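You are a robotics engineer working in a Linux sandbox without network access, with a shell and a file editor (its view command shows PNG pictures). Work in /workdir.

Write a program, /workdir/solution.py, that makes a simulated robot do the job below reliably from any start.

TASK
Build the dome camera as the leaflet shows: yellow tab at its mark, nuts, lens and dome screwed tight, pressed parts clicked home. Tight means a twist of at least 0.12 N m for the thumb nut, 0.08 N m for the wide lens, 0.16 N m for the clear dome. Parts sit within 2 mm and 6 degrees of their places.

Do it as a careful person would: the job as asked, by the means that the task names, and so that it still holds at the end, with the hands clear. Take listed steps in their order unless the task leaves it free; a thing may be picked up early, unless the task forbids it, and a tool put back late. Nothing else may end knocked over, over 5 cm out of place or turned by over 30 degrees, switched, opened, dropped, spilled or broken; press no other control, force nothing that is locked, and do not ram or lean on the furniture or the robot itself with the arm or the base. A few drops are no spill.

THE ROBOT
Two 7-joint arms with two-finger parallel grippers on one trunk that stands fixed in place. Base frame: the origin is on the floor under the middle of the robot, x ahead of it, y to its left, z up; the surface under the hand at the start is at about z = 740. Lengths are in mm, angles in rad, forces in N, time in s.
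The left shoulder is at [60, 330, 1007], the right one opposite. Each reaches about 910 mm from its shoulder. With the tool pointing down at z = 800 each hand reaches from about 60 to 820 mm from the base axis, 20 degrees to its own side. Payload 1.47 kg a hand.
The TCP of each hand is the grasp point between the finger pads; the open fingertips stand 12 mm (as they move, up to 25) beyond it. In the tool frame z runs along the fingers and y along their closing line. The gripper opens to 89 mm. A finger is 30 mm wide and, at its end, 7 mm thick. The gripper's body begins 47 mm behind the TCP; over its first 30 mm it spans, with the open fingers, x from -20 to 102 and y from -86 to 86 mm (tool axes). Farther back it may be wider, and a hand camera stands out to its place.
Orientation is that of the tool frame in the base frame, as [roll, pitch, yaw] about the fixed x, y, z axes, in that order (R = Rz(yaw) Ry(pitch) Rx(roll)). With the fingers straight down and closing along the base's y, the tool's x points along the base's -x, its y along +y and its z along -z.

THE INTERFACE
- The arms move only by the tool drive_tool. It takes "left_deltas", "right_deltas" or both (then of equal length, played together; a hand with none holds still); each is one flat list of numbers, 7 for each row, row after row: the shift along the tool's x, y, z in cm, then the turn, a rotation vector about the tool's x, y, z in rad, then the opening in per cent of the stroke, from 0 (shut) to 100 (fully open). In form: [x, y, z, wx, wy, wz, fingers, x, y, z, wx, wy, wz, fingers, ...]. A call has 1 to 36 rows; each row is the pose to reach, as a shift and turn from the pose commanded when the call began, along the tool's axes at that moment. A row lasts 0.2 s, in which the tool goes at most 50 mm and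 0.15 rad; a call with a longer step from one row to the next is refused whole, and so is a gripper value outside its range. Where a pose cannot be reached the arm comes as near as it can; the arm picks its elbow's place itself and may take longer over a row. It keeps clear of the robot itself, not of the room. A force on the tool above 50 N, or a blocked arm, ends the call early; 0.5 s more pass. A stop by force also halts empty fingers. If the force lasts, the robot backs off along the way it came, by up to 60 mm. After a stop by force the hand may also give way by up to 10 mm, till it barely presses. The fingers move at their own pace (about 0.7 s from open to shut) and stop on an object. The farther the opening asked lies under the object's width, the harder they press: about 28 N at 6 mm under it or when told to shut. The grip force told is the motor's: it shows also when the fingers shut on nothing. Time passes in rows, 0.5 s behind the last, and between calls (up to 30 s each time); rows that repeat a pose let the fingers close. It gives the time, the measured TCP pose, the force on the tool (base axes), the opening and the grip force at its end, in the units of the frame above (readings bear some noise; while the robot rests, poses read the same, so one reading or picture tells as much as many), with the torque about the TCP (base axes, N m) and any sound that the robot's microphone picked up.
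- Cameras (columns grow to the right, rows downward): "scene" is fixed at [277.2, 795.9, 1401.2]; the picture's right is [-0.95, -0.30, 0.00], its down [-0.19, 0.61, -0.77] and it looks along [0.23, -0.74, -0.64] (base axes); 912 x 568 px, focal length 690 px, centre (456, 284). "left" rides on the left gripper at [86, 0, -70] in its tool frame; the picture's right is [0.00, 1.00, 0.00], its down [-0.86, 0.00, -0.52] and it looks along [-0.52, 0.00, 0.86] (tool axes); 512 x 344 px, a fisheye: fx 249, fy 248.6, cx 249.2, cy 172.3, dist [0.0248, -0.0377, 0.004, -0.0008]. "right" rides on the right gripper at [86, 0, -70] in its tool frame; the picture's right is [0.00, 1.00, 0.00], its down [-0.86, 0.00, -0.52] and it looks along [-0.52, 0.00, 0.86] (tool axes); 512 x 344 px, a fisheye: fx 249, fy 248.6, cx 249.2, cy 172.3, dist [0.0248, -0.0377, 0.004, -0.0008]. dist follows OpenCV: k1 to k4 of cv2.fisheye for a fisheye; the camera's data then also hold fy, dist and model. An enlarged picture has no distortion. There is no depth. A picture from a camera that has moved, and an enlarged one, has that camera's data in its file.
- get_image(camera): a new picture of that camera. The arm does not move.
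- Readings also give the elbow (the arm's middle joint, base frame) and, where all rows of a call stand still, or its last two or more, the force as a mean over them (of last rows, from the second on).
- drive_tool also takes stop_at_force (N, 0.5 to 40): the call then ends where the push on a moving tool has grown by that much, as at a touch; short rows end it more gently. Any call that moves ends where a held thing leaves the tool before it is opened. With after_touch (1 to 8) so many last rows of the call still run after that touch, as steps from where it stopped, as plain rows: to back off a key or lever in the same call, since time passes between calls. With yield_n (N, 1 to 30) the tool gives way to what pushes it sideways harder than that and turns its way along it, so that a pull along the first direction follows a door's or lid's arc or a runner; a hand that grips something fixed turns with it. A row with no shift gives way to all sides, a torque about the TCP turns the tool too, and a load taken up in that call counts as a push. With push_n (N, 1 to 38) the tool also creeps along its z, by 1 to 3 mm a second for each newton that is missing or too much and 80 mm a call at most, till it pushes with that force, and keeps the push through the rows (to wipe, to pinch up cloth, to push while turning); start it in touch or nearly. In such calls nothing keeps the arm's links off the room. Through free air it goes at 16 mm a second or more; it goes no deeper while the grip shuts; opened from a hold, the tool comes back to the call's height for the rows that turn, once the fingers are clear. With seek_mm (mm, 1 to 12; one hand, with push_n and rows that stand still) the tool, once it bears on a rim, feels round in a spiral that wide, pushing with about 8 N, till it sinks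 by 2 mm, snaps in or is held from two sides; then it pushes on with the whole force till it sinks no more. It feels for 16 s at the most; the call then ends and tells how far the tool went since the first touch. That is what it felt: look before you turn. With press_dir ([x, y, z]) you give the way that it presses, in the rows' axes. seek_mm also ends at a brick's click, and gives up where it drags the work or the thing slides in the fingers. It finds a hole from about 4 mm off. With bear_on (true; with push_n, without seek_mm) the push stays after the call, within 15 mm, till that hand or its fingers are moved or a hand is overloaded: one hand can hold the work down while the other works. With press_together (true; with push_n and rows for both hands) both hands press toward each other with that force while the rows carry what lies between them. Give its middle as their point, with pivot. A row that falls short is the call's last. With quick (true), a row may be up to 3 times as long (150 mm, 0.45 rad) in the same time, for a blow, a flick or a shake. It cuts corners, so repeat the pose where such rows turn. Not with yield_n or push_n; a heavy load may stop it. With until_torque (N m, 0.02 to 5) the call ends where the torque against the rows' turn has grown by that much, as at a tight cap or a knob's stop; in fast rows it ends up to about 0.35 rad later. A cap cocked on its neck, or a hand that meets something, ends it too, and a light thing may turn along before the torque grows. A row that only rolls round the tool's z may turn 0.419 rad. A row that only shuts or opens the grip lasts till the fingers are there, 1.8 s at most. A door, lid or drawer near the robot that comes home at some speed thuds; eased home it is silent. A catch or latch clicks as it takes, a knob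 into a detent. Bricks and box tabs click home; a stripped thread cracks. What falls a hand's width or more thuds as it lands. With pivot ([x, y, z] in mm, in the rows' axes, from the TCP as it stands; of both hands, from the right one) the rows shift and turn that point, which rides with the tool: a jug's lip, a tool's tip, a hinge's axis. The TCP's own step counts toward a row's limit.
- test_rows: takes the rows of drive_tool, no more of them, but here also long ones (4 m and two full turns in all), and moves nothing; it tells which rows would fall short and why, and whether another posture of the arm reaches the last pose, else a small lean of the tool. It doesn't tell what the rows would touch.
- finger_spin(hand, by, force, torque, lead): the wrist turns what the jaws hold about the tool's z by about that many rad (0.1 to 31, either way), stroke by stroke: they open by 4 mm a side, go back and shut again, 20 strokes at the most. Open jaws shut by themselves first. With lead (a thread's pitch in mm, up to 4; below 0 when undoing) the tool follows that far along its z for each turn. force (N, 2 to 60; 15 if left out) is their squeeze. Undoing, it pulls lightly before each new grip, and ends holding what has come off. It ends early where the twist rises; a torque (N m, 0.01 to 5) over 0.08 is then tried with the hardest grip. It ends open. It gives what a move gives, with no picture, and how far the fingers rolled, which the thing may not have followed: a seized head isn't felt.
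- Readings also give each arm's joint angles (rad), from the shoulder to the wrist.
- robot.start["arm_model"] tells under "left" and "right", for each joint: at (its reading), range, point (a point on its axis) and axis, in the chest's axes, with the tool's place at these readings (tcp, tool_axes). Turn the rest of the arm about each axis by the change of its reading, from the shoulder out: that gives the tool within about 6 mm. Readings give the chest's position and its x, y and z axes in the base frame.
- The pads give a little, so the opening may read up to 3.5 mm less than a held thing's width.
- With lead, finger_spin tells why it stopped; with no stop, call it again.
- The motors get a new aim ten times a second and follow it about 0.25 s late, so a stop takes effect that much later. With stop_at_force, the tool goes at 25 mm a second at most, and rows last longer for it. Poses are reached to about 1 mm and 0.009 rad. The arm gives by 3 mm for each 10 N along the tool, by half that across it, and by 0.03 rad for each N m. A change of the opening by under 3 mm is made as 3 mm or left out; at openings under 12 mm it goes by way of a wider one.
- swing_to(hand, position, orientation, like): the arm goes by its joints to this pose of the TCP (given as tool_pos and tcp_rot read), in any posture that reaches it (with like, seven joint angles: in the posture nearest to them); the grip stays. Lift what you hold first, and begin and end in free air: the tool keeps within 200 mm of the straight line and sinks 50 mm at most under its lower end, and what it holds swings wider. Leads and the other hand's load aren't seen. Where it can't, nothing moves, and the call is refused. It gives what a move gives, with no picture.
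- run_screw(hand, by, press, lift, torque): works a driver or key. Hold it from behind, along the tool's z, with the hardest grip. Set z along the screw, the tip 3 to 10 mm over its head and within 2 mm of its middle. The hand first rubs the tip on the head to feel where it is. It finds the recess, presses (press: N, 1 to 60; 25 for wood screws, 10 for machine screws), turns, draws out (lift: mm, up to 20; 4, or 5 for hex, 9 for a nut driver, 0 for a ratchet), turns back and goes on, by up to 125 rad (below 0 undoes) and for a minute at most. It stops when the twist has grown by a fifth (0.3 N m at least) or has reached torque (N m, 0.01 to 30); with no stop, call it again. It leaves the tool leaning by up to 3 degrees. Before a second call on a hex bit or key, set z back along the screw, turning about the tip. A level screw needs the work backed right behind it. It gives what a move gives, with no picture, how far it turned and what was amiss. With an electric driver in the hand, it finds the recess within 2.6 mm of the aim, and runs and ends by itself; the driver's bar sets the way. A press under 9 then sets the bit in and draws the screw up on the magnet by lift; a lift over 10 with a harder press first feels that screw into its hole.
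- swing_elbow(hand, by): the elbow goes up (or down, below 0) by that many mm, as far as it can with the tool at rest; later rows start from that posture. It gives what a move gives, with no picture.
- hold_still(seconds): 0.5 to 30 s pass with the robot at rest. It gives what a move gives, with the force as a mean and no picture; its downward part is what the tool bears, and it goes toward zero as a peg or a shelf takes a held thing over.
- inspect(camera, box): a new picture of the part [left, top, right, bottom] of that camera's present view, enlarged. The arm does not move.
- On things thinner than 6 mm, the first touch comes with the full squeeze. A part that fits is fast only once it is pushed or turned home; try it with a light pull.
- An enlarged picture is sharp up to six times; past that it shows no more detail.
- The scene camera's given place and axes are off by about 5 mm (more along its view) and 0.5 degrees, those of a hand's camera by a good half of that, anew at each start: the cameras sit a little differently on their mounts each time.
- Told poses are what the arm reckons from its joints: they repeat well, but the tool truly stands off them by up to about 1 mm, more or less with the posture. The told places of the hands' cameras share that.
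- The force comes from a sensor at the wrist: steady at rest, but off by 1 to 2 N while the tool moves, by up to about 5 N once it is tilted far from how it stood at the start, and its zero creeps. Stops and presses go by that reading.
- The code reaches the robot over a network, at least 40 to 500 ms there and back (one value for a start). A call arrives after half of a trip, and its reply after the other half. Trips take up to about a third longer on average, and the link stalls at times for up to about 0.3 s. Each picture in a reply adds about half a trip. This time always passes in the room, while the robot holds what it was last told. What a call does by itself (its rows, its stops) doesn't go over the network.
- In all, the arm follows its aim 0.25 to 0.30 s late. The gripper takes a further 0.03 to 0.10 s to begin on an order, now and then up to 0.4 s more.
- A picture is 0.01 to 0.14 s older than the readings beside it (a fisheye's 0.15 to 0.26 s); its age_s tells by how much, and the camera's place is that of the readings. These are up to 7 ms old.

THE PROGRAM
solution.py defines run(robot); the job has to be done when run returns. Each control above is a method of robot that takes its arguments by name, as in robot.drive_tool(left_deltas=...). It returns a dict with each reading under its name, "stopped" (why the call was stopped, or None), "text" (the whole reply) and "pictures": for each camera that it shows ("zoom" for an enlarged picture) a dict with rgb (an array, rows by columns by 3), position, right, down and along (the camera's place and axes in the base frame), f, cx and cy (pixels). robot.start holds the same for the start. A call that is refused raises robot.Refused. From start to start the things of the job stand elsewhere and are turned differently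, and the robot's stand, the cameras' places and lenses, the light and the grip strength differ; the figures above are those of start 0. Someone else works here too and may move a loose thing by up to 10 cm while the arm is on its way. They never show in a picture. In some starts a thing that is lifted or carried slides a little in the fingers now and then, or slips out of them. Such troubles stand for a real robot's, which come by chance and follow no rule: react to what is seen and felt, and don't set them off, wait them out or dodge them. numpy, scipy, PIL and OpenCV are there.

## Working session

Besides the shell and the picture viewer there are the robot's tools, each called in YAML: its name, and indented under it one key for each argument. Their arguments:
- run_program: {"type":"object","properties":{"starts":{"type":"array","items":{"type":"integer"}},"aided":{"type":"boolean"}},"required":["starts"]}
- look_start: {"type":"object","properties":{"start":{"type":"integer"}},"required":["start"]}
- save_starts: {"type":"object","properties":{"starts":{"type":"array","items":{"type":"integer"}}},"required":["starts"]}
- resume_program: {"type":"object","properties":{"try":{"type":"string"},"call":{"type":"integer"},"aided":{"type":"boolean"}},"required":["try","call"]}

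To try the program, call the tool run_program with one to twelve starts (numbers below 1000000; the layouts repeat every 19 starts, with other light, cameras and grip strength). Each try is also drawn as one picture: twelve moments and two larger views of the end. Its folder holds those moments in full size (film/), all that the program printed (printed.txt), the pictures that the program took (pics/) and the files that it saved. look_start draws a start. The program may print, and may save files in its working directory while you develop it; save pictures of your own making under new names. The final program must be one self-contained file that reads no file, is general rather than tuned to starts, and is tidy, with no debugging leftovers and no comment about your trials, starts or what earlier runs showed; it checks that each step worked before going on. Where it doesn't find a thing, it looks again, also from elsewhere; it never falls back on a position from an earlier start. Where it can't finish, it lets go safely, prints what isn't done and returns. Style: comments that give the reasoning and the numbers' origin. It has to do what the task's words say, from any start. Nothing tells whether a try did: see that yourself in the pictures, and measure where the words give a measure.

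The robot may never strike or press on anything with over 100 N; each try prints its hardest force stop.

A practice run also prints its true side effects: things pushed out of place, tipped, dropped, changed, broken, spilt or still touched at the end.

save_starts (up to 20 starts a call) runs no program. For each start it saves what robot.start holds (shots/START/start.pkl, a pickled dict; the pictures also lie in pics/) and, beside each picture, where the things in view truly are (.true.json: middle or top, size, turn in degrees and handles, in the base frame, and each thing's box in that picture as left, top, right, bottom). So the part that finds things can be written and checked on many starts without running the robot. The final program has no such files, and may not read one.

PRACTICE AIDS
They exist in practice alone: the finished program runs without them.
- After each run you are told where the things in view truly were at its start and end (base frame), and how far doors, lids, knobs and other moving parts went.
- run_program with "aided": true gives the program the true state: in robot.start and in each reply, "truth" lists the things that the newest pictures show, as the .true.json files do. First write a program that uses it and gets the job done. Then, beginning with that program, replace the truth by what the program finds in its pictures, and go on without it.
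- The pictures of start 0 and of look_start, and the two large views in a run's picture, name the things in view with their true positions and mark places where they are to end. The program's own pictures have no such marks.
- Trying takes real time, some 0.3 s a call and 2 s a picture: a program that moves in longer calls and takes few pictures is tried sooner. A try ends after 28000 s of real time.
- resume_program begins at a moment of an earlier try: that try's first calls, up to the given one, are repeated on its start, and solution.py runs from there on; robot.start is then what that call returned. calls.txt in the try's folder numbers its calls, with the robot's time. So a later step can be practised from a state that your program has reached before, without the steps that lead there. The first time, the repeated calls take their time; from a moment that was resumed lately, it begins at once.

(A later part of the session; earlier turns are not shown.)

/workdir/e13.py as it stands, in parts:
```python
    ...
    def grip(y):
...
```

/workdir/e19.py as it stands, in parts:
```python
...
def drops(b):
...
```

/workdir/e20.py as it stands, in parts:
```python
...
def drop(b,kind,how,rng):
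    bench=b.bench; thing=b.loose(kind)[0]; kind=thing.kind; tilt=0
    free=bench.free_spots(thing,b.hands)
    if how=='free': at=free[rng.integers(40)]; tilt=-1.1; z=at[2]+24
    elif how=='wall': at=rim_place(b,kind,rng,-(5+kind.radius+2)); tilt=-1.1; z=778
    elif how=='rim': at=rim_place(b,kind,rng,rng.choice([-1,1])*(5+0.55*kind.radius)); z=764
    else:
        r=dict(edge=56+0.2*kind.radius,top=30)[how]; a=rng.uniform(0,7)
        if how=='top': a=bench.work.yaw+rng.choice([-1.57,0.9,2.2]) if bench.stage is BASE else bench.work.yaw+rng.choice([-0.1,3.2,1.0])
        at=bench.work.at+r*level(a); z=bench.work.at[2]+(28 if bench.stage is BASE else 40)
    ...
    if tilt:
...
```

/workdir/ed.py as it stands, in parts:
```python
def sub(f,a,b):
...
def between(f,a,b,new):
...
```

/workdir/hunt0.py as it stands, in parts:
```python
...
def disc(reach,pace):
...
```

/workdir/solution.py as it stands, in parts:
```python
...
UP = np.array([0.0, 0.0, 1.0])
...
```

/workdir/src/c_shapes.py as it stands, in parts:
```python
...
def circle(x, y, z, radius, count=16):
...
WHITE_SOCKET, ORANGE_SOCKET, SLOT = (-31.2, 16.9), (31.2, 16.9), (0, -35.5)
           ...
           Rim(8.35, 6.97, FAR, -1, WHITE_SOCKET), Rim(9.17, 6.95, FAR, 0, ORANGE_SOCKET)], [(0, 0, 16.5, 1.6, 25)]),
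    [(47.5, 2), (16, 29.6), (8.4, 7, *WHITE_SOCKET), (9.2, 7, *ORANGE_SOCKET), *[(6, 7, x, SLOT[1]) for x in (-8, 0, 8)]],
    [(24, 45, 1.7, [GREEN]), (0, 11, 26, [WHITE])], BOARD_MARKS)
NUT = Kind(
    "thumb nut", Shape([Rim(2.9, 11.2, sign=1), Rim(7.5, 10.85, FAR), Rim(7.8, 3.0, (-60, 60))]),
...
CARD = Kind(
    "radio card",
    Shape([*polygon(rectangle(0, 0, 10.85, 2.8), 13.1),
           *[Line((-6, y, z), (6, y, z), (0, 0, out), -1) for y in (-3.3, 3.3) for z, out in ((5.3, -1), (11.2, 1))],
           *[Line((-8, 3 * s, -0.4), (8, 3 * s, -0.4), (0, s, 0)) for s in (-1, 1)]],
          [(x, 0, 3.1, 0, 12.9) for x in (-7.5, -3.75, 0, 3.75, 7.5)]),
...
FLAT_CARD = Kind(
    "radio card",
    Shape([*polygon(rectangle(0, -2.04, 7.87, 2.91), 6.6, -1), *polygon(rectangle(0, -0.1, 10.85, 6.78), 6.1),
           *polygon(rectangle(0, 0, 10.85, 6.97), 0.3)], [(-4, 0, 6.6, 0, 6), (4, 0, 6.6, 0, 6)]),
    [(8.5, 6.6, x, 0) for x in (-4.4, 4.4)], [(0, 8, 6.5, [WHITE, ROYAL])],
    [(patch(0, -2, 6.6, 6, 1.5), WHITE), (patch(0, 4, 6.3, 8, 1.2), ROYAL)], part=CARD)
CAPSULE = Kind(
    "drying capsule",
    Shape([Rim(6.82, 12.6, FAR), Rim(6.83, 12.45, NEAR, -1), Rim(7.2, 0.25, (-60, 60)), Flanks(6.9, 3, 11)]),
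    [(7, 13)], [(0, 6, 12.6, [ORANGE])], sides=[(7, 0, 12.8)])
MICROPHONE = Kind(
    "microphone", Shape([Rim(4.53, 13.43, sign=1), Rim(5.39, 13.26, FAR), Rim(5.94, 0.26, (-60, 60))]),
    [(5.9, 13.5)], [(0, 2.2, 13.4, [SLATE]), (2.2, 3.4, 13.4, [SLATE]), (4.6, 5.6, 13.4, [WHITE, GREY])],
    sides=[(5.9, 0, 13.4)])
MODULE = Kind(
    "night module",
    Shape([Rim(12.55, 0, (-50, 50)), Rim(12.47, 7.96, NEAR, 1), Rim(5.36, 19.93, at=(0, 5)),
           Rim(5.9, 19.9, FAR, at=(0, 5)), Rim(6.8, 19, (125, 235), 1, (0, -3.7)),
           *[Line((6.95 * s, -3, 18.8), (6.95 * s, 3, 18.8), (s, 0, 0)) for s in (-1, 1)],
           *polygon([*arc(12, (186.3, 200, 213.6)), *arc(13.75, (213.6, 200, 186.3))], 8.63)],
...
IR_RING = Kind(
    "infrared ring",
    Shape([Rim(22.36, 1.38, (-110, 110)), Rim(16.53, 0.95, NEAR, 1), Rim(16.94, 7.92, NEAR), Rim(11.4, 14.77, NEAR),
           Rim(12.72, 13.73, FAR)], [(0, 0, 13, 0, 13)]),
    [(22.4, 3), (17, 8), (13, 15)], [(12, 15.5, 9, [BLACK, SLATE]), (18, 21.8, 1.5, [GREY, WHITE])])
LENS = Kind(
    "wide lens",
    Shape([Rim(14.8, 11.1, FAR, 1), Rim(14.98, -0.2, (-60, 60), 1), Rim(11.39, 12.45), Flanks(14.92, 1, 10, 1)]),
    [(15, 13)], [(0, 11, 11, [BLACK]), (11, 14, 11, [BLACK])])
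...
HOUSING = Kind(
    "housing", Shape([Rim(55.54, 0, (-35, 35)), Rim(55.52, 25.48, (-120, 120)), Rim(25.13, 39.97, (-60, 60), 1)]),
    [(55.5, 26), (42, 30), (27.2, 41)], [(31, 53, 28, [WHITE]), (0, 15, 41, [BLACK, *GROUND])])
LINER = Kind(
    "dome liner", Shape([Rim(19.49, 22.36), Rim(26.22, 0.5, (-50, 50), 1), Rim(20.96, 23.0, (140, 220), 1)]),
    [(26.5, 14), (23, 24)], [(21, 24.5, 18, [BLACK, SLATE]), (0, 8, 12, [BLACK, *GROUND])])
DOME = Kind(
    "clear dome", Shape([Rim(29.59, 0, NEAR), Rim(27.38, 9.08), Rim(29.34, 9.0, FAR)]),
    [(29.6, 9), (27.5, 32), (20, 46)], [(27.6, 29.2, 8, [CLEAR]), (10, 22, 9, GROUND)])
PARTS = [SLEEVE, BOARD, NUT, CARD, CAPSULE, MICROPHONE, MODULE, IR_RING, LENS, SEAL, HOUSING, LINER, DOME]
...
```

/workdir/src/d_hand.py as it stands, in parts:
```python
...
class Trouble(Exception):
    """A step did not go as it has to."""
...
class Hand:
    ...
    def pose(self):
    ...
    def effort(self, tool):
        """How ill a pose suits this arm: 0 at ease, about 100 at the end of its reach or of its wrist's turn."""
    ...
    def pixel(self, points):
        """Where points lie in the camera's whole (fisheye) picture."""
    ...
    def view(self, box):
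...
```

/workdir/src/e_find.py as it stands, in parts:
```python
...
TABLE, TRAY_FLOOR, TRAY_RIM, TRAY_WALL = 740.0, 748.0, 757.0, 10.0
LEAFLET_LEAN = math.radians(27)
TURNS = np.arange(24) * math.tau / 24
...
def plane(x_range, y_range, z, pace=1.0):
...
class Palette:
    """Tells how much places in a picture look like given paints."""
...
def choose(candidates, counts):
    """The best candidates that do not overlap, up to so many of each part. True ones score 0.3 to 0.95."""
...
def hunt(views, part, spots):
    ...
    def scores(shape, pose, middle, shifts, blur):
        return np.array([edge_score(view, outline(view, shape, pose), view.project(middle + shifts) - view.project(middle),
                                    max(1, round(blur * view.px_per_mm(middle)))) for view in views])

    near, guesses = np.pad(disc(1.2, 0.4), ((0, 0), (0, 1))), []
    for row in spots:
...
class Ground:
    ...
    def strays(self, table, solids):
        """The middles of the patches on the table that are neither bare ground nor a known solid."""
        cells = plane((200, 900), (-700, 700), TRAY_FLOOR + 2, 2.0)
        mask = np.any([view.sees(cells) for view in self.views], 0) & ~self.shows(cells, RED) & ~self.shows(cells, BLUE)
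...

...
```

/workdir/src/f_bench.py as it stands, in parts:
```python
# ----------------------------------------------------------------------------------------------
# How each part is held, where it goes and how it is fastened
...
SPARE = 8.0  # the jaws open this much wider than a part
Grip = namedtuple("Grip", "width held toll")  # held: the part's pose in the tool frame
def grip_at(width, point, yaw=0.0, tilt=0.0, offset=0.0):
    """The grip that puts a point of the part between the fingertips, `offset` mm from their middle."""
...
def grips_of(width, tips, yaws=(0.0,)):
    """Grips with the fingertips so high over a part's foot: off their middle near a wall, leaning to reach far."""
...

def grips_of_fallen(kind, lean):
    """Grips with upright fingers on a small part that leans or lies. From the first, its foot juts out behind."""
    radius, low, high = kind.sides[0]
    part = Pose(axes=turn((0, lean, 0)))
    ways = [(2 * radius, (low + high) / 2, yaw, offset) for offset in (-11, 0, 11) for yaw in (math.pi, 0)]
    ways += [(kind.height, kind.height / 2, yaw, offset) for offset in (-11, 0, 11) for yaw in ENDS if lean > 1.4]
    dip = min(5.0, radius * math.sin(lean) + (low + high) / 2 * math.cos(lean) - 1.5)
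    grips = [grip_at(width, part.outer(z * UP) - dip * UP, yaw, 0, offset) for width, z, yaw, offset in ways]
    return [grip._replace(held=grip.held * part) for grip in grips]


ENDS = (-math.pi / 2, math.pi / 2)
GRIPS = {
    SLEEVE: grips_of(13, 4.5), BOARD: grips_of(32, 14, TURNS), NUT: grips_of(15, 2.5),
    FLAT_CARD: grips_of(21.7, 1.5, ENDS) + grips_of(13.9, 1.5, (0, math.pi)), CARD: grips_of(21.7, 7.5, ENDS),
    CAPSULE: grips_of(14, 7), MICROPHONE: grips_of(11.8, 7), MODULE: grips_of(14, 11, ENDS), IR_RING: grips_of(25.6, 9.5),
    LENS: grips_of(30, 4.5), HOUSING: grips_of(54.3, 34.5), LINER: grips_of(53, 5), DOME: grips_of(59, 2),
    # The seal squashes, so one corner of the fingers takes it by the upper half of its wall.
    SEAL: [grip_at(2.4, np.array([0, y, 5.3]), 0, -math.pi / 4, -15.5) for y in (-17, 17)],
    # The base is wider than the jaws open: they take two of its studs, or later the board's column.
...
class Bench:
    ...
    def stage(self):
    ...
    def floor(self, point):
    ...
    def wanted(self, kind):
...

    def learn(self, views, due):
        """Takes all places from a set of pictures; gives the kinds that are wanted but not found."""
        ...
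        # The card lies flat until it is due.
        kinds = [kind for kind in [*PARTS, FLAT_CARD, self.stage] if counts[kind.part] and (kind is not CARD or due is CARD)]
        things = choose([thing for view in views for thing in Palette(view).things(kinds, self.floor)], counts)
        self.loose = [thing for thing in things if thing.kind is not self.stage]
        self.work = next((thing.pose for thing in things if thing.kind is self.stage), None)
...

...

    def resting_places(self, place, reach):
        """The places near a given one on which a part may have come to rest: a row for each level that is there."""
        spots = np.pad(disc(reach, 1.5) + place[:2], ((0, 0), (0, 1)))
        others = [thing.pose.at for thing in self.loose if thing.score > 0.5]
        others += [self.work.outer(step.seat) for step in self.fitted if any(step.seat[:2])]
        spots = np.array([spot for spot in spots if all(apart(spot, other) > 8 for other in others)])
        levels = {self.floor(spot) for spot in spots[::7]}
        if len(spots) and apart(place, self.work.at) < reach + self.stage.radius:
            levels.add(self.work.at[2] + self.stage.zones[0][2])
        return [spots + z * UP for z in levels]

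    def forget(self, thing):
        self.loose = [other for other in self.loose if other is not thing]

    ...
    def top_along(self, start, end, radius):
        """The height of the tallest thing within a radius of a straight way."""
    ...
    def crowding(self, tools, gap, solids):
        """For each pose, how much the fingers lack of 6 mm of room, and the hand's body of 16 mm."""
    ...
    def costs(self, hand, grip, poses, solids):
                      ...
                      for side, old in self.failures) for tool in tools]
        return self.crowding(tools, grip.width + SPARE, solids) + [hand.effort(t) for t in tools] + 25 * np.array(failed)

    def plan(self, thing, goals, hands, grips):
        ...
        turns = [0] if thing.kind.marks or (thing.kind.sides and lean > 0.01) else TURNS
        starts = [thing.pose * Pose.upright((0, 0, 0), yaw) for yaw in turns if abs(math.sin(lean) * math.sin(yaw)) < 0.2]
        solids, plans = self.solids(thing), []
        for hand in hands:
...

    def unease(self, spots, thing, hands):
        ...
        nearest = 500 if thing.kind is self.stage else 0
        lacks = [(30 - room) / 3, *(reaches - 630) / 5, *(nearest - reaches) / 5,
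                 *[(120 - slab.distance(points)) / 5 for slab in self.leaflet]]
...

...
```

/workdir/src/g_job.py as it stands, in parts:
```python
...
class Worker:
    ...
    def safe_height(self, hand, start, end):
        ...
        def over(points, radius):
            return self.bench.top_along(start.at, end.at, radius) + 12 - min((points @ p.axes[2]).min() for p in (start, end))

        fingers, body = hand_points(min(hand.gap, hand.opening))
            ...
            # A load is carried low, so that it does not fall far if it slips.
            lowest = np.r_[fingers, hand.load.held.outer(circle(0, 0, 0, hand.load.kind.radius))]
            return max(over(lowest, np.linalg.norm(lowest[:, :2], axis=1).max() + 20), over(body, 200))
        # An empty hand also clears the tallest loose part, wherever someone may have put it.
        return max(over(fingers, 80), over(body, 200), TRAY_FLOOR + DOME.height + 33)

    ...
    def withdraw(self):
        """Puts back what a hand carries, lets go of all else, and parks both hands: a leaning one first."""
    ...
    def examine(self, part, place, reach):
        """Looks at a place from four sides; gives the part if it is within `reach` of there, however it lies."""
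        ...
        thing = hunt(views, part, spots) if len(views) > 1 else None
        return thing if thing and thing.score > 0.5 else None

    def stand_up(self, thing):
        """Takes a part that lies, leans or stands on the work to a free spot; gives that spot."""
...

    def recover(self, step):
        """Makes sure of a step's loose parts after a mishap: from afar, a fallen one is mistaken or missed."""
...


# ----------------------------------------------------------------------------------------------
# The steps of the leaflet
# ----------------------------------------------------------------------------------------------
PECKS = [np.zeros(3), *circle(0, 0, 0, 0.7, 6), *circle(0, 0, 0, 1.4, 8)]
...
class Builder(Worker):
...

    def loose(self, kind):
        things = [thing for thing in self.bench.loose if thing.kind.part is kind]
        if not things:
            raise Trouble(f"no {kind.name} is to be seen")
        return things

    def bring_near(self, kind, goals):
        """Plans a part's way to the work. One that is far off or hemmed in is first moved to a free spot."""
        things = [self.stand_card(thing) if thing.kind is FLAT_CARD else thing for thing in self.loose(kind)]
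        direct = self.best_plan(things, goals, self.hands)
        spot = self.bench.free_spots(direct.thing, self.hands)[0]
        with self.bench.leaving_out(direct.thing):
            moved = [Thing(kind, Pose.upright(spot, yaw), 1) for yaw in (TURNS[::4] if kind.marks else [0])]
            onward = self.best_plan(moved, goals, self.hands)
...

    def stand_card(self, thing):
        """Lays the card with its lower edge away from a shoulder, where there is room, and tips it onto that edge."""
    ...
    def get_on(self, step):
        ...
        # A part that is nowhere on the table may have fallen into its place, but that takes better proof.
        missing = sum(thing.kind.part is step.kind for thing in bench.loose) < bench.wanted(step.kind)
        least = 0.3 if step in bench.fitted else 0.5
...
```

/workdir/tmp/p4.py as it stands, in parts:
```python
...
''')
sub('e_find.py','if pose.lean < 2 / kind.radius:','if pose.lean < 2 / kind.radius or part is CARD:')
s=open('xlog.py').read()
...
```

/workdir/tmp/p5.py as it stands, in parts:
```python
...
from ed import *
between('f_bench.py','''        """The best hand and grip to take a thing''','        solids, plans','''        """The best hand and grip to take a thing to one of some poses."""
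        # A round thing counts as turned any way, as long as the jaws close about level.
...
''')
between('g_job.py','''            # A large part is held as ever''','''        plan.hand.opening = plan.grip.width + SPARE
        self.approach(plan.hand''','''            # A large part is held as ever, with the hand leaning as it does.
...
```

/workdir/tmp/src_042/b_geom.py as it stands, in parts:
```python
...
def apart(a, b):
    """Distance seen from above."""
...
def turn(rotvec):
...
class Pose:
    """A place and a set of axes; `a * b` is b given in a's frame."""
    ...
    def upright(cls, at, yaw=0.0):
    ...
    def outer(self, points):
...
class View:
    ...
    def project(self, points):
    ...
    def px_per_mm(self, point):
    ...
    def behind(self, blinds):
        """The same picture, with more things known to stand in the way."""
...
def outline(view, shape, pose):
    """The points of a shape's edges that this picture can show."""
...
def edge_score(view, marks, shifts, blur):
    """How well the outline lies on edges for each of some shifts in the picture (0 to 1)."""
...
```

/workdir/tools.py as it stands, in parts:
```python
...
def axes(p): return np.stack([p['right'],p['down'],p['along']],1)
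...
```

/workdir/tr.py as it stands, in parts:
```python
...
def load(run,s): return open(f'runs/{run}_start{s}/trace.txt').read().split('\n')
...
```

View /workdir/tmp/b.png

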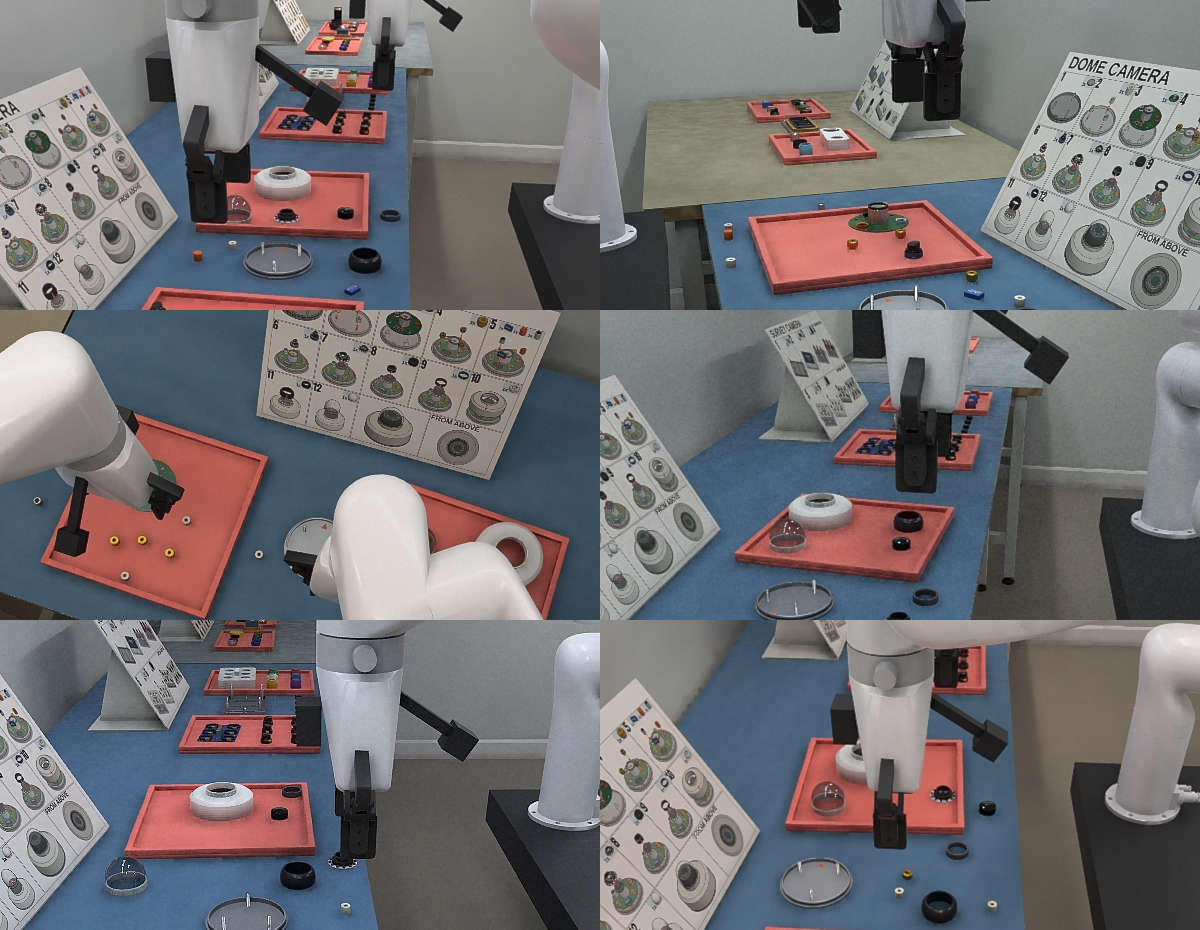

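```bash
cd /workdir; cp -r src tmp/src_044; python3 - <<'E'
from ed import *
between('f_bench.py','def grips_of_fallen','ENDS = (','''def grips_of_fallen(kind, lean):
    """Grips with upright fingers on a small part that leans or lies. From the first, its foot juts out behind."""
    radius, low, high = kind.sides[0]
    part, grips = Pose(axes=turn((0, lean, 0))), []
    dip = min(5.0, radius * math.sin(lean) + (low + high) / 2 * math.cos(lean) - 1.5)
    for offset in (-11, 0, 11):
        # Beside a wall the jaws may have to take a lying part by its ends or by two corners.
        for yaw in TURNS[::2 if lean > 1.4 else 12] + math.pi:
            across, along = abs(math.cos(yaw)), abs(math.sin(yaw))
            point = part.outer(((low + high) * across ** 2 + kind.height * along ** 2) / 2 * UP) - dip * UP
            width, held, toll = grip_at(2 * radius * across + kind.height * along, point, yaw, 0, offset)
            grips.append(Grip(width, held * part, toll + 20 * across * along))
    return grips


''')
between('f_bench.py','    def resting_places','    def forget','''    def resting_places(self, place, reach):
        """The places near a given one on which a part may have come to rest: a row for each level that is there."""
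        spots = np.pad(disc(reach, 1.5) + place[:2], ((0, 0), (0, 1)))
        others = [thing.pose.at for thing in self.loose if thing.score > 0.5]
        others += [self.work.outer(step.seat) for step in self.fitted if any(step.seat[:2])]
        spots = [spot for spot in spots if all(apart(spot, other) > 8 for other in others)]
        beside = np.array([spot for spot in spots if apart(spot, self.work.at) > self.stage.radius - 5])
        upon = np.array([spot for spot in spots if apart(spot, self.work.at) < self.stage.radius])
        rows = [beside + z * UP for z in {self.floor(spot) for spot in beside[::7]}]
        return rows + [upon + (self.work.at[2] + self.stage.zones[0][2]) * UP] if len(upon) else rows

''')
sub('f_bench.py','''lacks = [(30 - room) / 3, *(reaches - 630) / 5, *(nearest - reaches) / 5,''','''lacks = [(30 - room) / 3, 4 * (4 - room), *(reaches - 630) / 5, *(nearest - reaches) / 5,''')
sub('f_bench.py','''        kinds = [kind for kind in [*PARTS, FLAT_CARD, self.stage] if counts[kind.part] and (kind is not CARD or due is CARD)]
        things = choose([thing for view in views for thing in Palette(view).things(kinds, self.floor)], counts)
''','''        kinds = [kind for kind in [*PARTS, FLAT_CARD, self.stage] if kind is not CARD or due is CARD]
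        kinds = [kind for kind in kinds if counts[kind.part]]
        things = [thing for view in views for thing in Palette(view).things(kinds, self.floor)]
        things = choose([thing for thing in things if abs(thing.pose.at[1]) < BAY], counts)
''')
sub('e_find.py','''LEAFLET_LEAN = math''','''BAY = 600  # farther to the side lie the kits of other workplaces
LEAFLET_LEAN = math''')
sub('e_find.py','''plane((200, 900), (-700, 700), TRAY_FLOOR + 2, 2.0)''','''plane((200, 900), (-BAY, BAY), TRAY_FLOOR + 2, 2.0)''')
sub('g_job.py','''        return thing if thing and thing.score > 0.5 else None
''','''        # An upright part is measured once more before it is taken, so it needs less proof.
        return thing if thing and thing.score > (0.5 if thing.pose.lean > 0.01 else 0.42) else None
''')
between('g_job.py','    def recover(self, step):','# ------------------------------------------------------------------------------------------'+'----\n# The steps of the leaflet','''    def make_ready(self, step, place, reach):
        """Sees to it that a step's part, if there is one near a place, stands on the table or in a tray."""
        bench = self.bench
        for _ in range(3):
            thing = self.examine(step.kind, place, reach)
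            # One that has fallen into its place is left there.
            if not thing or (thing.pose.lean < 0.2 and apart(thing.pose.at, bench.work.outer(step.seat)) < 3):
                return
            if thing.pose.lean < 0.01 and thing.pose.at[2] == bench.floor(thing.pose.at):
                bench.loose.append(thing)
                return
            place, reach = self.stand_up(thing), 15

    def recover(self, step):
        """Makes sure of a step's loose parts after a mishap: from afar, a fallen one is mistaken or missed."""
        bench, part = self.bench, step.kind
        seen = sorted(bench.spare(part), key=lambda thing: -thing.score)
        strays = sorted(bench.strays(), key=lambda place: apart(place, [bench.work.at, *bench.drops][-1]))
        places = [*[(thing.pose.at, 12) for thing in seen], *[(place, 32) for place in bench.drops[::-1][:2]],
                  *[(place, 12 + 0.5 * part.radius) for place in strays[:4]]]
        for index, (place, reach) in enumerate(places):
            if index < len(seen):
                bench.forget(seen[index])
            elif len(bench.spare(part)) == bench.wanted(part):
                break
            try:
                self.make_ready(step, place, reach)
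            except Trouble as trouble:
                print(f"{part.name}: {trouble}")
                self.withdraw()


''')
sub('f_bench.py','''    def learn(self''','''    def spare(self, kind):
        return [thing for thing in self.loose if thing.kind.part is kind]

    def learn(self''')
sub('g_job.py','''        things = [thing for thing in self.bench.loose if thing.kind.part is kind]
        if not things:
            raise Trouble(f"no {kind.name} is to be seen")
        return things

    def bring_near(self, kind, goals):
        """Plans a part's way to the work. One that is far off or hemmed in is first moved to a free spot."""
        things = [self.stand_card(thing) if thing.kind is FLAT_CARD else thing for thing in self.loose(kind)]
''','''@@
    def bring_near(self, kind, goals):
        """Plans a part's way to the work. One that is far off or hemmed in is first moved to a free spot."""
        things = [self.stand_card(thing) if thing.kind is FLAT_CARD else thing for thing in self.bench.spare(kind)]
        if not things:
            raise Trouble(f"no {kind.name} is to be seen")
''')
sub('g_job.py','''    def loose(self, kind):
@@
''','')
sub('g_job.py','''sum(thing.kind.part is step.kind for thing in bench.loose) < bench.wanted(step.kind)''','''len(bench.spare(step.kind)) < bench.wanted(step.kind)''')
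E
cat ed.py; grep -n "\.loose(" src/* x*.py mock*.py; awk 'length>120{print FILENAME":"FNR": "length}' src/*.py; sed -n '/def make_ready/,/^PECKS/p' src/g_job.py | tail -12
```

```text
def sub(f,a,b):
    f='src/'+f; s=open(f).read(); assert s.count(a)==1,(f,a,s.count(a)); open(f,'w').write(s.replace(a,b))
def between(f,a,b,new):
    f='src/'+f; s=open(f).read(); assert s.count(a)==1,(f,a,s.count(a)); i=s.index(a); j=s.index(b,i+len(a)); open(f,'w').write(s[:i]+new+s[j:])
src/c_shapes.py:106: 122
src/d_hand.py:54: 123
src/d_hand.py:95: 121
src/d_hand.py:319: 123
src/e_find.py:148: 123
src/f_bench.py:42: 122
src/f_bench.py:208: 121
src/f_bench.py:215: 122
src/g_job.py:22: 126
                break
            try:
                self.make_ready(step, place, reach)
            except Trouble as trouble:
                print(f"{part.name}: {trouble}")
                self.withdraw()


# ----------------------------------------------------------------------------------------------
# The steps of the leaflet
# ----------------------------------------------------------------------------------------------
PECKS = [np.zeros(3), *circle(0, 0, 0, 0.7, 6), *circle(0, 0, 0, 1.4, 8)]
```

```bash
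cd /workdir; cat src/a_head.py src/d_hand.py; cat xcfg.py
```

```text
"""Builds the dome camera in the twelve steps of its leaflet."""
import contextlib
import copy
import math
import re
from collections import namedtuple

import cv2
import numpy as np
from scipy.optimize import least_squares
from scipy.spatial.transform import Rotation

# ----------------------------------------------------------------------------------------------
# A hand with its camera
# ----------------------------------------------------------------------------------------------
STROKE = 88.7
MOUNT = Pose((86, 0, -70), turn((-0.4256, -0.4256, 1.528)))


class Trouble(Exception):
    """A step did not go as it has to."""


class ChangeOfPlan(Trouble):
    """A step has to begin anew, but where all things stand is still known."""


def tip_depth(gap):
    """How far the fingertips stand beyond the TCP: they swing on links 55 mm long."""
    return math.sqrt(55 ** 2 - (gap / 2 - 9) ** 2) - 29.6


def finger_edges(gap, all_of_them=True):
    """The fingers' outline in the tool frame, as the hand's own camera sees it against the table."""
    edges, tip = [], tip_depth(gap)
    for side in (-1, 1):
        def edge(a, b, out):
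            ends = [(x, side * (gap / 2 + y), tip + z) for x, y, z in (a, b)]
            edges.append(Line(*ends, (0, side * out[0], out[1]), 1))

        edge((-9.5, 0, 0.06), (10.5, 0, 0.06), (-1, 0))
        edge((-14.82, 0, -6), (-14.82, 0, -31), (-1, 0))
        edge((15.55, 6.99, -4), (15.55, 6.99, -12), (1, 0))
        if all_of_them:
            edge((15.59, 3, -1.06), (15.59, 6, -1.06), (0, 1))
        if all_of_them and gap < 70:
            edge((7.45, 10.5, -9.99), (7.45, 13, -9.99), (0, 1))
            edge((7.45, 13.98, -16), (7.45, 13.98, -25), (1, 0))
    return Shape(edges)


def finger_boxes(tool, gap, margin=0.0):
    """The room that the fingers take: a plate with the pad and, from 10 mm up, a rib behind it."""
    boxes, tip = [], tip_depth(gap)
    for side in (-1, 1):
        for half, thick, end in ((15.5, 7, tip), (8, 14, tip - 10)):
            low, high = sorted((side * (gap / 2 - margin), side * (gap / 2 + thick + margin)))
            boxes.append(Box(tool, (-half - margin, low, -47), (half + margin, high, end + margin)))
    return boxes


def hand_points(gap):
    """Points on the fingers, and on the gripper's body, its camera and the wrist (tool frame)."""
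    tip, half = tip_depth(gap), max(60, 42 + gap / 2)
    fingers = [(x, side * (gap / 2 + y), tip - z) for side in (-1, 1)
               for xs, ys, zs in ((np.linspace(-15.5, 15.5, 7), (0, 7), (0, 7, 16, 30)), ((-8, 0, 8), (14,), (10, 20, 32)))
               for x in xs for y in ys for z in zs]
    body = [*[(x, y, z) for x in (-22, 22) for y in np.linspace(-half, half, 7) for z in (-47, -77)],
            *[(-58, y, z) for y in (-18, 18) for z in (-85, -122)],
            *[(x, y, z) for x in (45, 75, 105) for y in (-25, 25) for z in (-47, -100)],
            *np.concatenate([circle(0, 0, z, 48, 8) for z in (-120, -200, -280)])]
    return np.array(fingers), np.array(body)


def tool_axes(yaw, tilt=0.0):
    """Fingers down. At yaw 0 the camera is on the robot's side; a tilt swings the tips away from it."""
    return turn(yaw * UP) @ turn((0, -tilt, 0)) @ DOWN


def yaw_of(tool):
    return wrap(heading(tool.axes[:, 1]) - math.pi / 2)


class Link:
    """Passes calls on to the robot, keeps the newest readings and counts the clicks that it hears."""

    def __init__(self, robot):
        self.robot, self.reading, self.clicks = robot, robot.start, 0

    def call(self, name, **arguments):
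        try:
            reply = getattr(self.robot, name)(**arguments)
        except self.robot.Refused as refusal:
            raise Trouble(f"a move was refused: {refusal}") from refusal
        self.clicks += bool(re.search(r"^heard:.*(snap|click)", reply["text"], re.MULTILINE))
        if "left_tool_pos" in reply:
            self.reading = reply
        return reply


class Arm:
    """An arm's joints, by the robot's own model. The trunk stands upright, so the chest's axes are the base's."""

    def __init__(self, model, chest):
        self.zero, self.limits = np.array(model["at"]), np.array(model["range"]).T
        self.points, self.axes = np.add(model["point"], chest), unit(np.array(model["axis"]))
        self.home = Pose(np.add(model["tcp"], chest), Rotation.from_matrix(np.transpose(model["tool_axes"])).as_matrix())

    def tool(self, joints):
        pose = Pose()
        for point, axis, change in zip(self.points, self.axes, joints - self.zero):
            spin = turn(change * axis)
            pose = pose * Pose(point - spin @ point, spin)
        return pose * self.home

    def posture(self, tool, wrist):
        """The joint angles for a pose with the elbow up: upper arm and forearm (joints 3 and 5) rolled the least."""
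        def misses(joints):
            miss = tool.inverse() * self.tool(joints)
            return np.r_[miss.at, 300 * turn_of(miss.axes), 2 * joints[2], 0.5 * joints[4]]

        guess = [self.axes[0, 2] * heading(tool.at - self.points[0]), 0.2, 0, 1.3, 0, 1.1, wrist]
        return np.clip(least_squares(misses, guess).x, *self.limits)


class Hand:
    def __init__(self, link, side):
        self.link, self.side = link, side
        self.outward = 1 if side == "left" else -1
        self.arm = Arm(link.reading["arm_model"][side], link.reading["chest position"])
        self.shoulder = self.arm.points[0]
        self.optics = {key: link.reading["pictures"][side][key] for key in ("f", "fy", "cx", "cy", "dist")}
        self.mount = MOUNT
        self.opening = STROKE
        self.load = None

    def read(self, name):
        return np.array(self.link.reading[f"{self.side}_{name}"], float)

    @property
    def pose(self):
        return Pose(self.read("tool_pos"), Rotation.from_euler("xyz", self.read("tcp_rot")).as_matrix())

    @property
    def gap(self):
        return float(self.read("finger_gap"))

    def holds(self, width):
        """The pads give, so the opening reads up to 3.5 mm less than a held thing's width."""
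        return max(1.2, width - 4.5) < self.gap < width + 2

    def twist(self, point):
        """The torque (N m) on the tool about the upright line through a point."""
        return self.read("torque")[2] + np.cross((self.pose.at - point) / 1000, self.read("ft_force"))[2]

    def azimuth(self, point):
        return heading(np.asarray(point) - self.shoulder)

    @property
    def wrist(self):
        """The last joint's angle; it ends at +-3.05 rad, where the camera passes under the forearm."""
        return float(self.read("joint angles")[6])

    def wrist_at(self, tool):
        """About how the last joint stands at a pose, if the elbow is at its highest."""
        return wrap(self.outward * (yaw_of(tool) - self.azimuth(tool.at)) + math.pi)

    @property
    def slouch(self):
        """How far the last joint is turned to make up for an elbow that has wandered to one side."""
        return wrap(self.wrist - self.wrist_at(self.pose))

    def straighten(self):
        """Rows let the elbow wander till a joint meets its end. This swings it back, if the hand is empty."""
        pose, joints = self.pose, self.read("joint angles")
        posture = self.arm.posture(pose, self.wrist - self.slouch)
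        if self.load or np.abs(posture - joints).max() < 0.45:
            return
        # The tool strays from its place meanwhile, farthest halfway; if that is far, it is first lifted by as much.
        stray = np.linalg.norm(self.arm.tool((joints + posture) / 2).at - pose.at)
        if stray > 30 and pose.lean > 0.3:
            # A leaning hand is near the other one; its swing waits till it is parked.
            return
        if stray > 6:
            self.go(pose.shifted(stray * UP))
        with contextlib.suppress(Trouble):
            self.link.call("swing_to", hand=self.side, position=self.read("tool_pos").tolist(),
                           orientation=self.read("tcp_rot").tolist(), like=posture.tolist())
        if stray > 6:
            self.go(pose)

    def effort(self, tool):
        """How ill a pose suits this arm: 0 at ease, about 100 at the end of its reach or of its wrist's turn."""
        out, along = level(self.azimuth(tool.at)), tool.axes[:, 2]
        # By the arm's model the wrist's middle lies 247 mm behind the TCP and 76 mm aside, and it stays
        # between 134 and 649 mm from the shoulder.
        wrist = tool.at - 247 * along - 76 * unit(out - (out @ along) * along) - self.shoulder
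        # A lean is easiest outward, but at about 30 degrees it lines the hand up with the forearm, where it locks.
        askew = along[:2] - max(0.0, along @ out) * out[:2]
        excess = ((np.linalg.norm(wrist) - 600) / 5, (175 - wrist @ out) / 6, (abs(self.wrist_at(tool)) - 2.5) / 0.07,
                  np.linalg.norm(askew) / 0.15, (along @ out - 0.45) / 0.04, (-self.outward * tool.at[1] - 120) / 10)
        return float((np.maximum(excess, 0) ** 2).sum())

    def hanging(self, x, y, z):
        """A pose with the fingers down and the camera on the robot's side, as far as the wrist allows."""
        return Pose((x, y, z), tool_axes(self.outward * max(0.0, self.outward * self.azimuth((x, y, z)) + 0.15)))

    def drive(self, poses, **options):
        """Plays rows through these poses; tells why the call ended early, if it did."""
        back, rows = self.pose.inverse(), []
        for pose in poses:
            step = back * pose
            rows += [*(step.at / 10), *turn_of(step.axes), 100 * min(1.0, self.opening / STROKE)]
        return self.link.call("drive_tool", **{f"{self.side}_deltas": [float(v) for v in rows]}, **options)["stopped"]

    def line(self, target, pace=45.0, start=None):
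        """Poses along the straight way to a target, within a row's limits."""
        start = start or self.pose
        twist = turn_of(target.axes @ start.axes.T)
        count = max(1, math.ceil(max(np.linalg.norm(target.at - start.at) / pace, np.linalg.norm(twist) / 0.14)))
        return [Pose(start.at + (target.at - start.at) * s, turn(twist * s) @ start.axes)
                for s in np.arange(1, count + 1) / count]

    def go(self, target, pace=45.0, **options):
        return self.drive([*self.line(target, pace), target], **options)

    def is_at(self, target, within=2.5):
        miss = self.pose.inverse() * target
        return np.linalg.norm(miss.at) < within and np.linalg.norm(turn_of(miss.axes)) < 0.03

    def settle_at(self, target, within=0.3):
        """Comes closer to a pose than one move does. The joints stick, so each try starts 2 mm above it."""
        for _ in range(3):
            if apart(self.pose.at, target.at) > within:
                self.drive([target.shifted(2 * UP), target, target])

    def lower(self, target, pace, enough=1.5, back=UP):
        """Goes down (against `back`) to a pose unless it meets something; tells how far short it stays."""
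        # The force reads up to 2 N off in motion, so a stop that comes early is tried once more.
        for force in (4, 6):
            way = np.linalg.norm(target.at - self.pose.at)
            self.go(target, max(pace, way / 34), stop_at_force=force)
            short = (self.pose.at - target.at) @ back
            if short < enough:
                break
        return short

    def push(self, force):
        """The shift that presses straight down with a force: the arm gives 0.5 mm for each N, partly outward."""
        return -0.5 * force * (UP + 0.3 * level(self.azimuth(self.pose.at)))

    def press(self, home, silent):
        """Presses down, harder step by step, and eases off; tells if the part under the fingertips went home.

        A part is home when it clicks, and a silent one when it bears 12 N with the tool at the height of `home`.
        The task's push fits take up to 45 N, and the robot stops at 50 N.
        """
        clicks, zero, pushed = self.link.clicks, self.read("ft_force"), np.zeros(3)
        self.lower(home.shifted(-3 * UP), 1.2, 7)
        for _ in range(18):
            force = self.read("ft_force") - zero
            done = self.link.clicks > clicks or (silent and force[2] > 12 and self.pose.at[2] < home.at[2] + 1.8)
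            if done or force[2] > 46:
                break
            # Giving way to the side keeps the light work from sliding off under the push.
            step = self.push(0.9 * min(7.0, 47.5 - force[2])) + 0.2 * force * (1, 1, 0)
            stopped = self.drive([self.pose.shifted(share * step) for share in (0.5, 1, 1)])
            pushed = np.zeros(3) if stopped else pushed + step
        self.drive([self.pose.shifted(-share * pushed) for share in (0.5, 1, 1)])
        return done

    def travel(self, target, height, pace=45.0):
        """Up to a height, across (turning the way that the wrist allows) and down; tells if it got there."""
        tries = 0
        for _ in range(8):
            start = self.pose
            way = apart(start.at, target.at)
            # The elbow finds a new place on a long way, so the wrist first keeps well off its ends.
            room = 3.0 - min(0.8, way / 300)
            wanted = self.wrist_at(target) + self.slouch
            swing = wrap(self.azimuth(target.at) - self.azimuth(start.at))
            whole = swing + self.outward * (wanted - self.wrist)
            spin = swing + self.outward * (np.clip(wanted, -room, room) - self.wrist)
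            # A row's turn counts from the call's start, so a call goes only as far as half a turn takes it.
            share = 2.9 / max(2.9, abs(spin))
            last = share == 1 and abs(spin - whole) < 1e-6
            if not last and way < 3 and abs(spin) < 0.02:
                break
            lean = turn_of(start.axes.T @ turn(-whole * UP) @ target.axes)
            first, second = (np.array([*p.at[:2], max(height, p.at[2])]) for p in (start, target))
            rows = max(np.linalg.norm(second - first) / pace, (abs(spin) + np.linalg.norm(lean)) / 0.14, 1)
            across = [Pose(first + s * (second - first), turn(s * spin * UP) @ start.axes @ turn(s * lean))
                      for s in np.linspace(0, share, math.ceil(share * rows) + 1)]
            poses = [*self.line(across[0], 0.6 * pace), *across[1:], across[-1]]
            if last:
                poses += [*self.line(target, 0.6 * pace, across[-1]), target]
            stopped = self.drive(poses[:36])
            if stopped:
                raise Trouble(f"the {self.side} hand was stopped on its way: {stopped}")
            tries += last and len(poses) <= 36
            if self.is_at(target) or tries == 2:
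                break
        return self.is_at(target)

    def set_gap(self, opening):
        self.opening = opening
        self.drive([self.pose])

    def pixel(self, points):
        """Where points lie in the camera's whole (fisheye) picture."""
        q = (self.pose * self.mount).inner(points)
        off = np.arctan2(np.linalg.norm(q[..., :2], axis=-1, keepdims=True), q[..., 2:])
        off = off * np.polyval([*self.optics["dist"][::-1], 1], off ** 2)
        return unit(q[..., :2]) * off * (self.optics["f"], self.optics["fy"]) + (self.optics["cx"], self.optics["cy"])

    def picture(self, box):
        return self.link.call("inspect", camera=self.side, box=[int(v) for v in box])["pictures"]["zoom"]

    def view(self, box):
        picture = self.picture(box)
        # The picture tells the hand's axes to one more digit than the readings do.
        axes = np.column_stack([picture[key] for key in ("right", "down", "along")]) @ MOUNT.axes.T
        tool = Pose(self.pose.at, Rotation.from_matrix(axes).as_matrix())
        view = View(picture, tool * self.mount, finger_boxes(tool, self.gap, 1.0))
        view.tool = tool
        return view

    def look(self, point, radius):
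        """An enlarged picture of what lies within `radius` of a point."""
        middle = self.pixel(point)
        half = np.clip(self.optics["f"] * math.atan2(radius, np.linalg.norm((self.pose * self.mount).at - point)), 42, 171)
        middle = np.clip(middle, half, np.array([512, 344]) - half)
        return self.view([*(middle - half), *(middle + half)])

    def calibrate(self):
        """Finds how the camera truly sits (some mm off its told place) from the hand's own fingers."""
        views = []
        for gap, half in ((STROKE, 135), (60, 100), (30, 65)):
            self.opening = gap
            self.drive([self.pose] * 5)
            box = (249 - half, min(230 - half, 344 - 2 * half), 249 + half, min(230 + half, 344))
            views.append((View(self.picture(box), MOUNT), self.gap))
        mount, support = mount_from_fingers(views)
        if support > 0.55:
            self.mount = mount


def mount_from_fingers(views):
    slack = (4, 4, 4, 0.004, 0.004, 0.004)
    fit = settle([(view, finger_edges(gap, False)) for view, gap in views], Pose(), slack, (5, 4, 2.5, 1.5))
    fit = settle([(view, finger_edges(gap)) for view, gap in views], fit.pose, slack, (1.2, 0.8, 0.5), Pose())
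    return fit.pose.inverse() * MOUNT, fit.support
def _build(self):
    lost=True; undone=[]
    for step in STEPS:
        clicks=self.link.clicks; self.bench.drops=[]
        for k in range(6):
            if _S['clock']>3600: return undone+STEPS[STEPS.index(step):]
            try:
                if lost: self.survey(step.kind)
                if lost and k and step not in self.bench.fitted: self.recover(step)
                lost=False
                self.do(step,clicks); break
            except Trouble as trouble:
                print(f"{step.kind.name}: {trouble}"); self.withdraw()
                if 'tight' in str(trouble) and k: undone.append(step); break
                lost=not isinstance(trouble,ChangeOfPlan)
        else:
            undone.append(step)
            if step.kind in (SLEEVE,BOARD,MODULE,IR_RING,HOUSING) and step not in self.bench.fitted: return undone+STEPS[STEPS.index(step)+1:]
    return undone
Builder.build=_build
```

```bash
cd /workdir; python3 - <<'E'
from ed import *
sub('c_shapes.py','''    [(47.5, 2), (16, 29.6), (8.4, 7, *WHITE_SOCKET), (9.2, 7, *ORANGE_SOCKET), *[(6, 7, x, SLOT[1]) for x in (-8, 0, 8)]],
''','''    [(47.5, 2), (16, 29.6), (8.4, 7, *WHITE_SOCKET), (9.2, 7, *ORANGE_SOCKET),
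     *[(6, 7, x, SLOT[1]) for x in (-8, 0, 8)]],
''')
sub('d_hand.py','''    fingers = [(x, side * (gap / 2 + y), tip - z) for side in (-1, 1)
               for xs, ys, zs in ((np.linspace(-15.5, 15.5, 7), (0, 7), (0, 7, 16, 30)), ((-8, 0, 8), (14,), (10, 20, 32)))
               for x in xs for y in ys for z in zs]
''','''    plate, rib = (np.linspace(-15.5, 15.5, 7), (0, 7), (0, 7, 16, 30)), ((-8, 0, 8), (14,), (10, 20, 32))
    fingers = [(x, side * (gap / 2 + y), tip - z) for side in (-1, 1) for xs, ys, zs in (plate, rib)
               for x in xs for y in ys for z in zs]
''')
sub('d_hand.py','''        self.home = Pose(np.add(model["tcp"], chest), Rotation.from_matrix(np.transpose(model["tool_axes"])).as_matrix())
''','''        axes = Rotation.from_matrix(np.transpose(model["tool_axes"])).as_matrix()
        self.home = Pose(np.add(model["tcp"], chest), axes)
''')
sub('d_hand.py','''        middle = self.pixel(point)
        half = np.clip(self.optics["f"] * math.atan2(radius, np.linalg.norm((self.pose * self.mount).at - point)), 42, 171)
        middle = np.clip(middle, half, np.array([512, 344]) - half)
''','''        distance = np.linalg.norm((self.pose * self.mount).at - point)
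        half = np.clip(self.optics["f"] * math.atan2(radius, distance), 42, 171)
        middle = np.clip(self.pixel(point), half, np.array([512, 344]) - half)
''')
sub('e_find.py','''        return np.array([edge_score(view, outline(view, shape, pose), view.project(middle + shifts) - view.project(middle),
                                    max(1, round(blur * view.px_per_mm(middle)))) for view in views])
''','''        return np.array([edge_score(view, outline(view, shape, pose),
                                    view.project(middle + shifts) - view.project(middle),
                                    max(1, round(blur * view.px_per_mm(middle)))) for view in views])
''')
sub('f_bench.py','''    CAPSULE: grips_of(14, 7), MICROPHONE: grips_of(11.8, 7), MODULE: grips_of(14, 11, ENDS), IR_RING: grips_of(25.6, 9.5),
    LENS: grips_of(30, 4.5), HOUSING: grips_of(54.3, 34.5), LINER: grips_of(53, 5), DOME: grips_of(59, 2),
''','''    CAPSULE: grips_of(14, 7), MICROPHONE: grips_of(11.8, 7), MODULE: grips_of(14, 11, ENDS),
    IR_RING: grips_of(25.6, 9.5), LENS: grips_of(30, 4.5), HOUSING: grips_of(54.3, 34.5), LINER: grips_of(53, 5),
    DOME: grips_of(59, 2),
''')
sub('f_bench.py','''        return self.crowding(tools, grip.width + SPARE, solids) + [hand.effort(t) for t in tools] + 25 * np.array(failed)
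''','''        efforts = [hand.effort(tool) for tool in tools]
        return self.crowding(tools, grip.width + SPARE, solids) + efforts + 25 * np.array(failed)
''')
sub('f_bench.py','''        starts = [thing.pose * Pose.upright((0, 0, 0), yaw) for yaw in turns if abs(math.sin(lean) * math.sin(yaw)) < 0.2]
''','''        turns = [yaw for yaw in turns if abs(math.sin(lean) * math.sin(yaw)) < 0.2]
        starts = [thing.pose * Pose.upright((0, 0, 0), yaw) for yaw in turns]
''')
sub('g_job.py','''            return self.bench.top_along(start.at, end.at, radius) + 12 - min((points @ p.axes[2]).min() for p in (start, end))
''','''            lowest = min((points @ pose.axes[2]).min() for pose in (start, end))
            return self.bench.top_along(start.at, end.at, radius) + 12 - lowest
''')
sub('g_job.py','''            lowest = np.r_[fingers, hand.load.held.outer(circle(0, 0, 0, hand.load.kind.radius))]
            return max(over(lowest, np.linalg.norm(lowest[:, :2], axis=1).max() + 20), over(body, 200))
''','''            front = np.r_[fingers, hand.load.held.outer(circle(0, 0, 0, hand.load.kind.radius))]
            return max(over(front, np.linalg.norm(front[:, :2], axis=1).max() + 20), over(body, 200))
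''')
E
awk 'length>120{print FILENAME":"FNR": "length}' src/*.py; sed -i 's/b\.loose(kind)/b.bench.spare(kind)/' e20.py; grep -n "'loose'\|recover\|examine" xlog.py mock2.py | head; (time python3 mock.py 20 31) 2>&1 | tail -8 | cut -c1-200; cat mock2.py | head -30
```

```text
xlog.py:76:for _n in 'survey pick put_down relay withdraw close_on recover stand_up examine grasp'.split(): _wrap(Worker,_n)
   reach []
The dome camera is built.
31 t 1637 calls 763 pics 152 cpu 24 wr 0 Lslee:21 Lslee:21 Lslee:21 Lboar:3 Rboar:0 Lboar:1 Lnut:1 Lboar:1 Lnut:13 Lboar:0 Lnut:1 Lcard:6 Lcard:0 Lcard:22 Lcaps:8 Lmicr:10 Lmodu:0 Rring:0 Rlens:0 Rsea
   reach []

real	0m51.930s
user	0m51.854s
sys	0m0.128s
import sys,os,pickle,glob
os.makedirs('tmp/mock',exist_ok=True)
src=''.join(open(f).read() for f in sorted(glob.glob('src/[a-y]*.py')))
maps=pickle.load(open('tmp/maps.pkl','rb'))
exec(compile(src,'src','exec'))
def slide_onto(v,s,p,r): return p
def turn_onto(v,s,p,r): return p
def best_of(v,s,p): return p[0] if len(p)==4 else p[2] if len(p) not in (1,11) else p[len(p)//2]
def settle(s,p,*a,**k): return Fit(p,1,50)
def mount_from_fingers(v): return Pose(MOUNT.at,MOUNT.axes),1
class Palette:
    def __init__(s,v): pass
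    def turned(s,k,p): return p
    def merits(s,k,p): return np.zeros(len(p))
def learn(self,views,due):
    m=maps[START]; K=[*PARTS,FLAT_CARD,BASE]
    self.trays=[Box(Pose(*p),l,h) for p,l,h in m['trays']]; self.leaflet=[Box(Pose(*p),l,h) for p,l,h in m['leaf']]; self.table=m['table']
    if not self.work:
        T=[Thing(K[i],Pose(*p),1) for i,p in zip(m['things'],m['poses'])]
        self.loose=[t for t in T if t.kind is not BASE]; self.work=[t.pose for t in T if t.kind is BASE][0]
    return []
Bench.learn=learn
Hand.straighten=lambda s:None
Hand.holds=lambda s,w: True
_low=Hand.lower
def low(self,t,pace,enough=1.5,back=UP):
    if enough>4: t=t.shifted(3*UP)
    _low(self,t,pace,enough,back); return 3.0 if enough>4 else 0.0
_pr=Hand.press
def pr(self,h,s):
```

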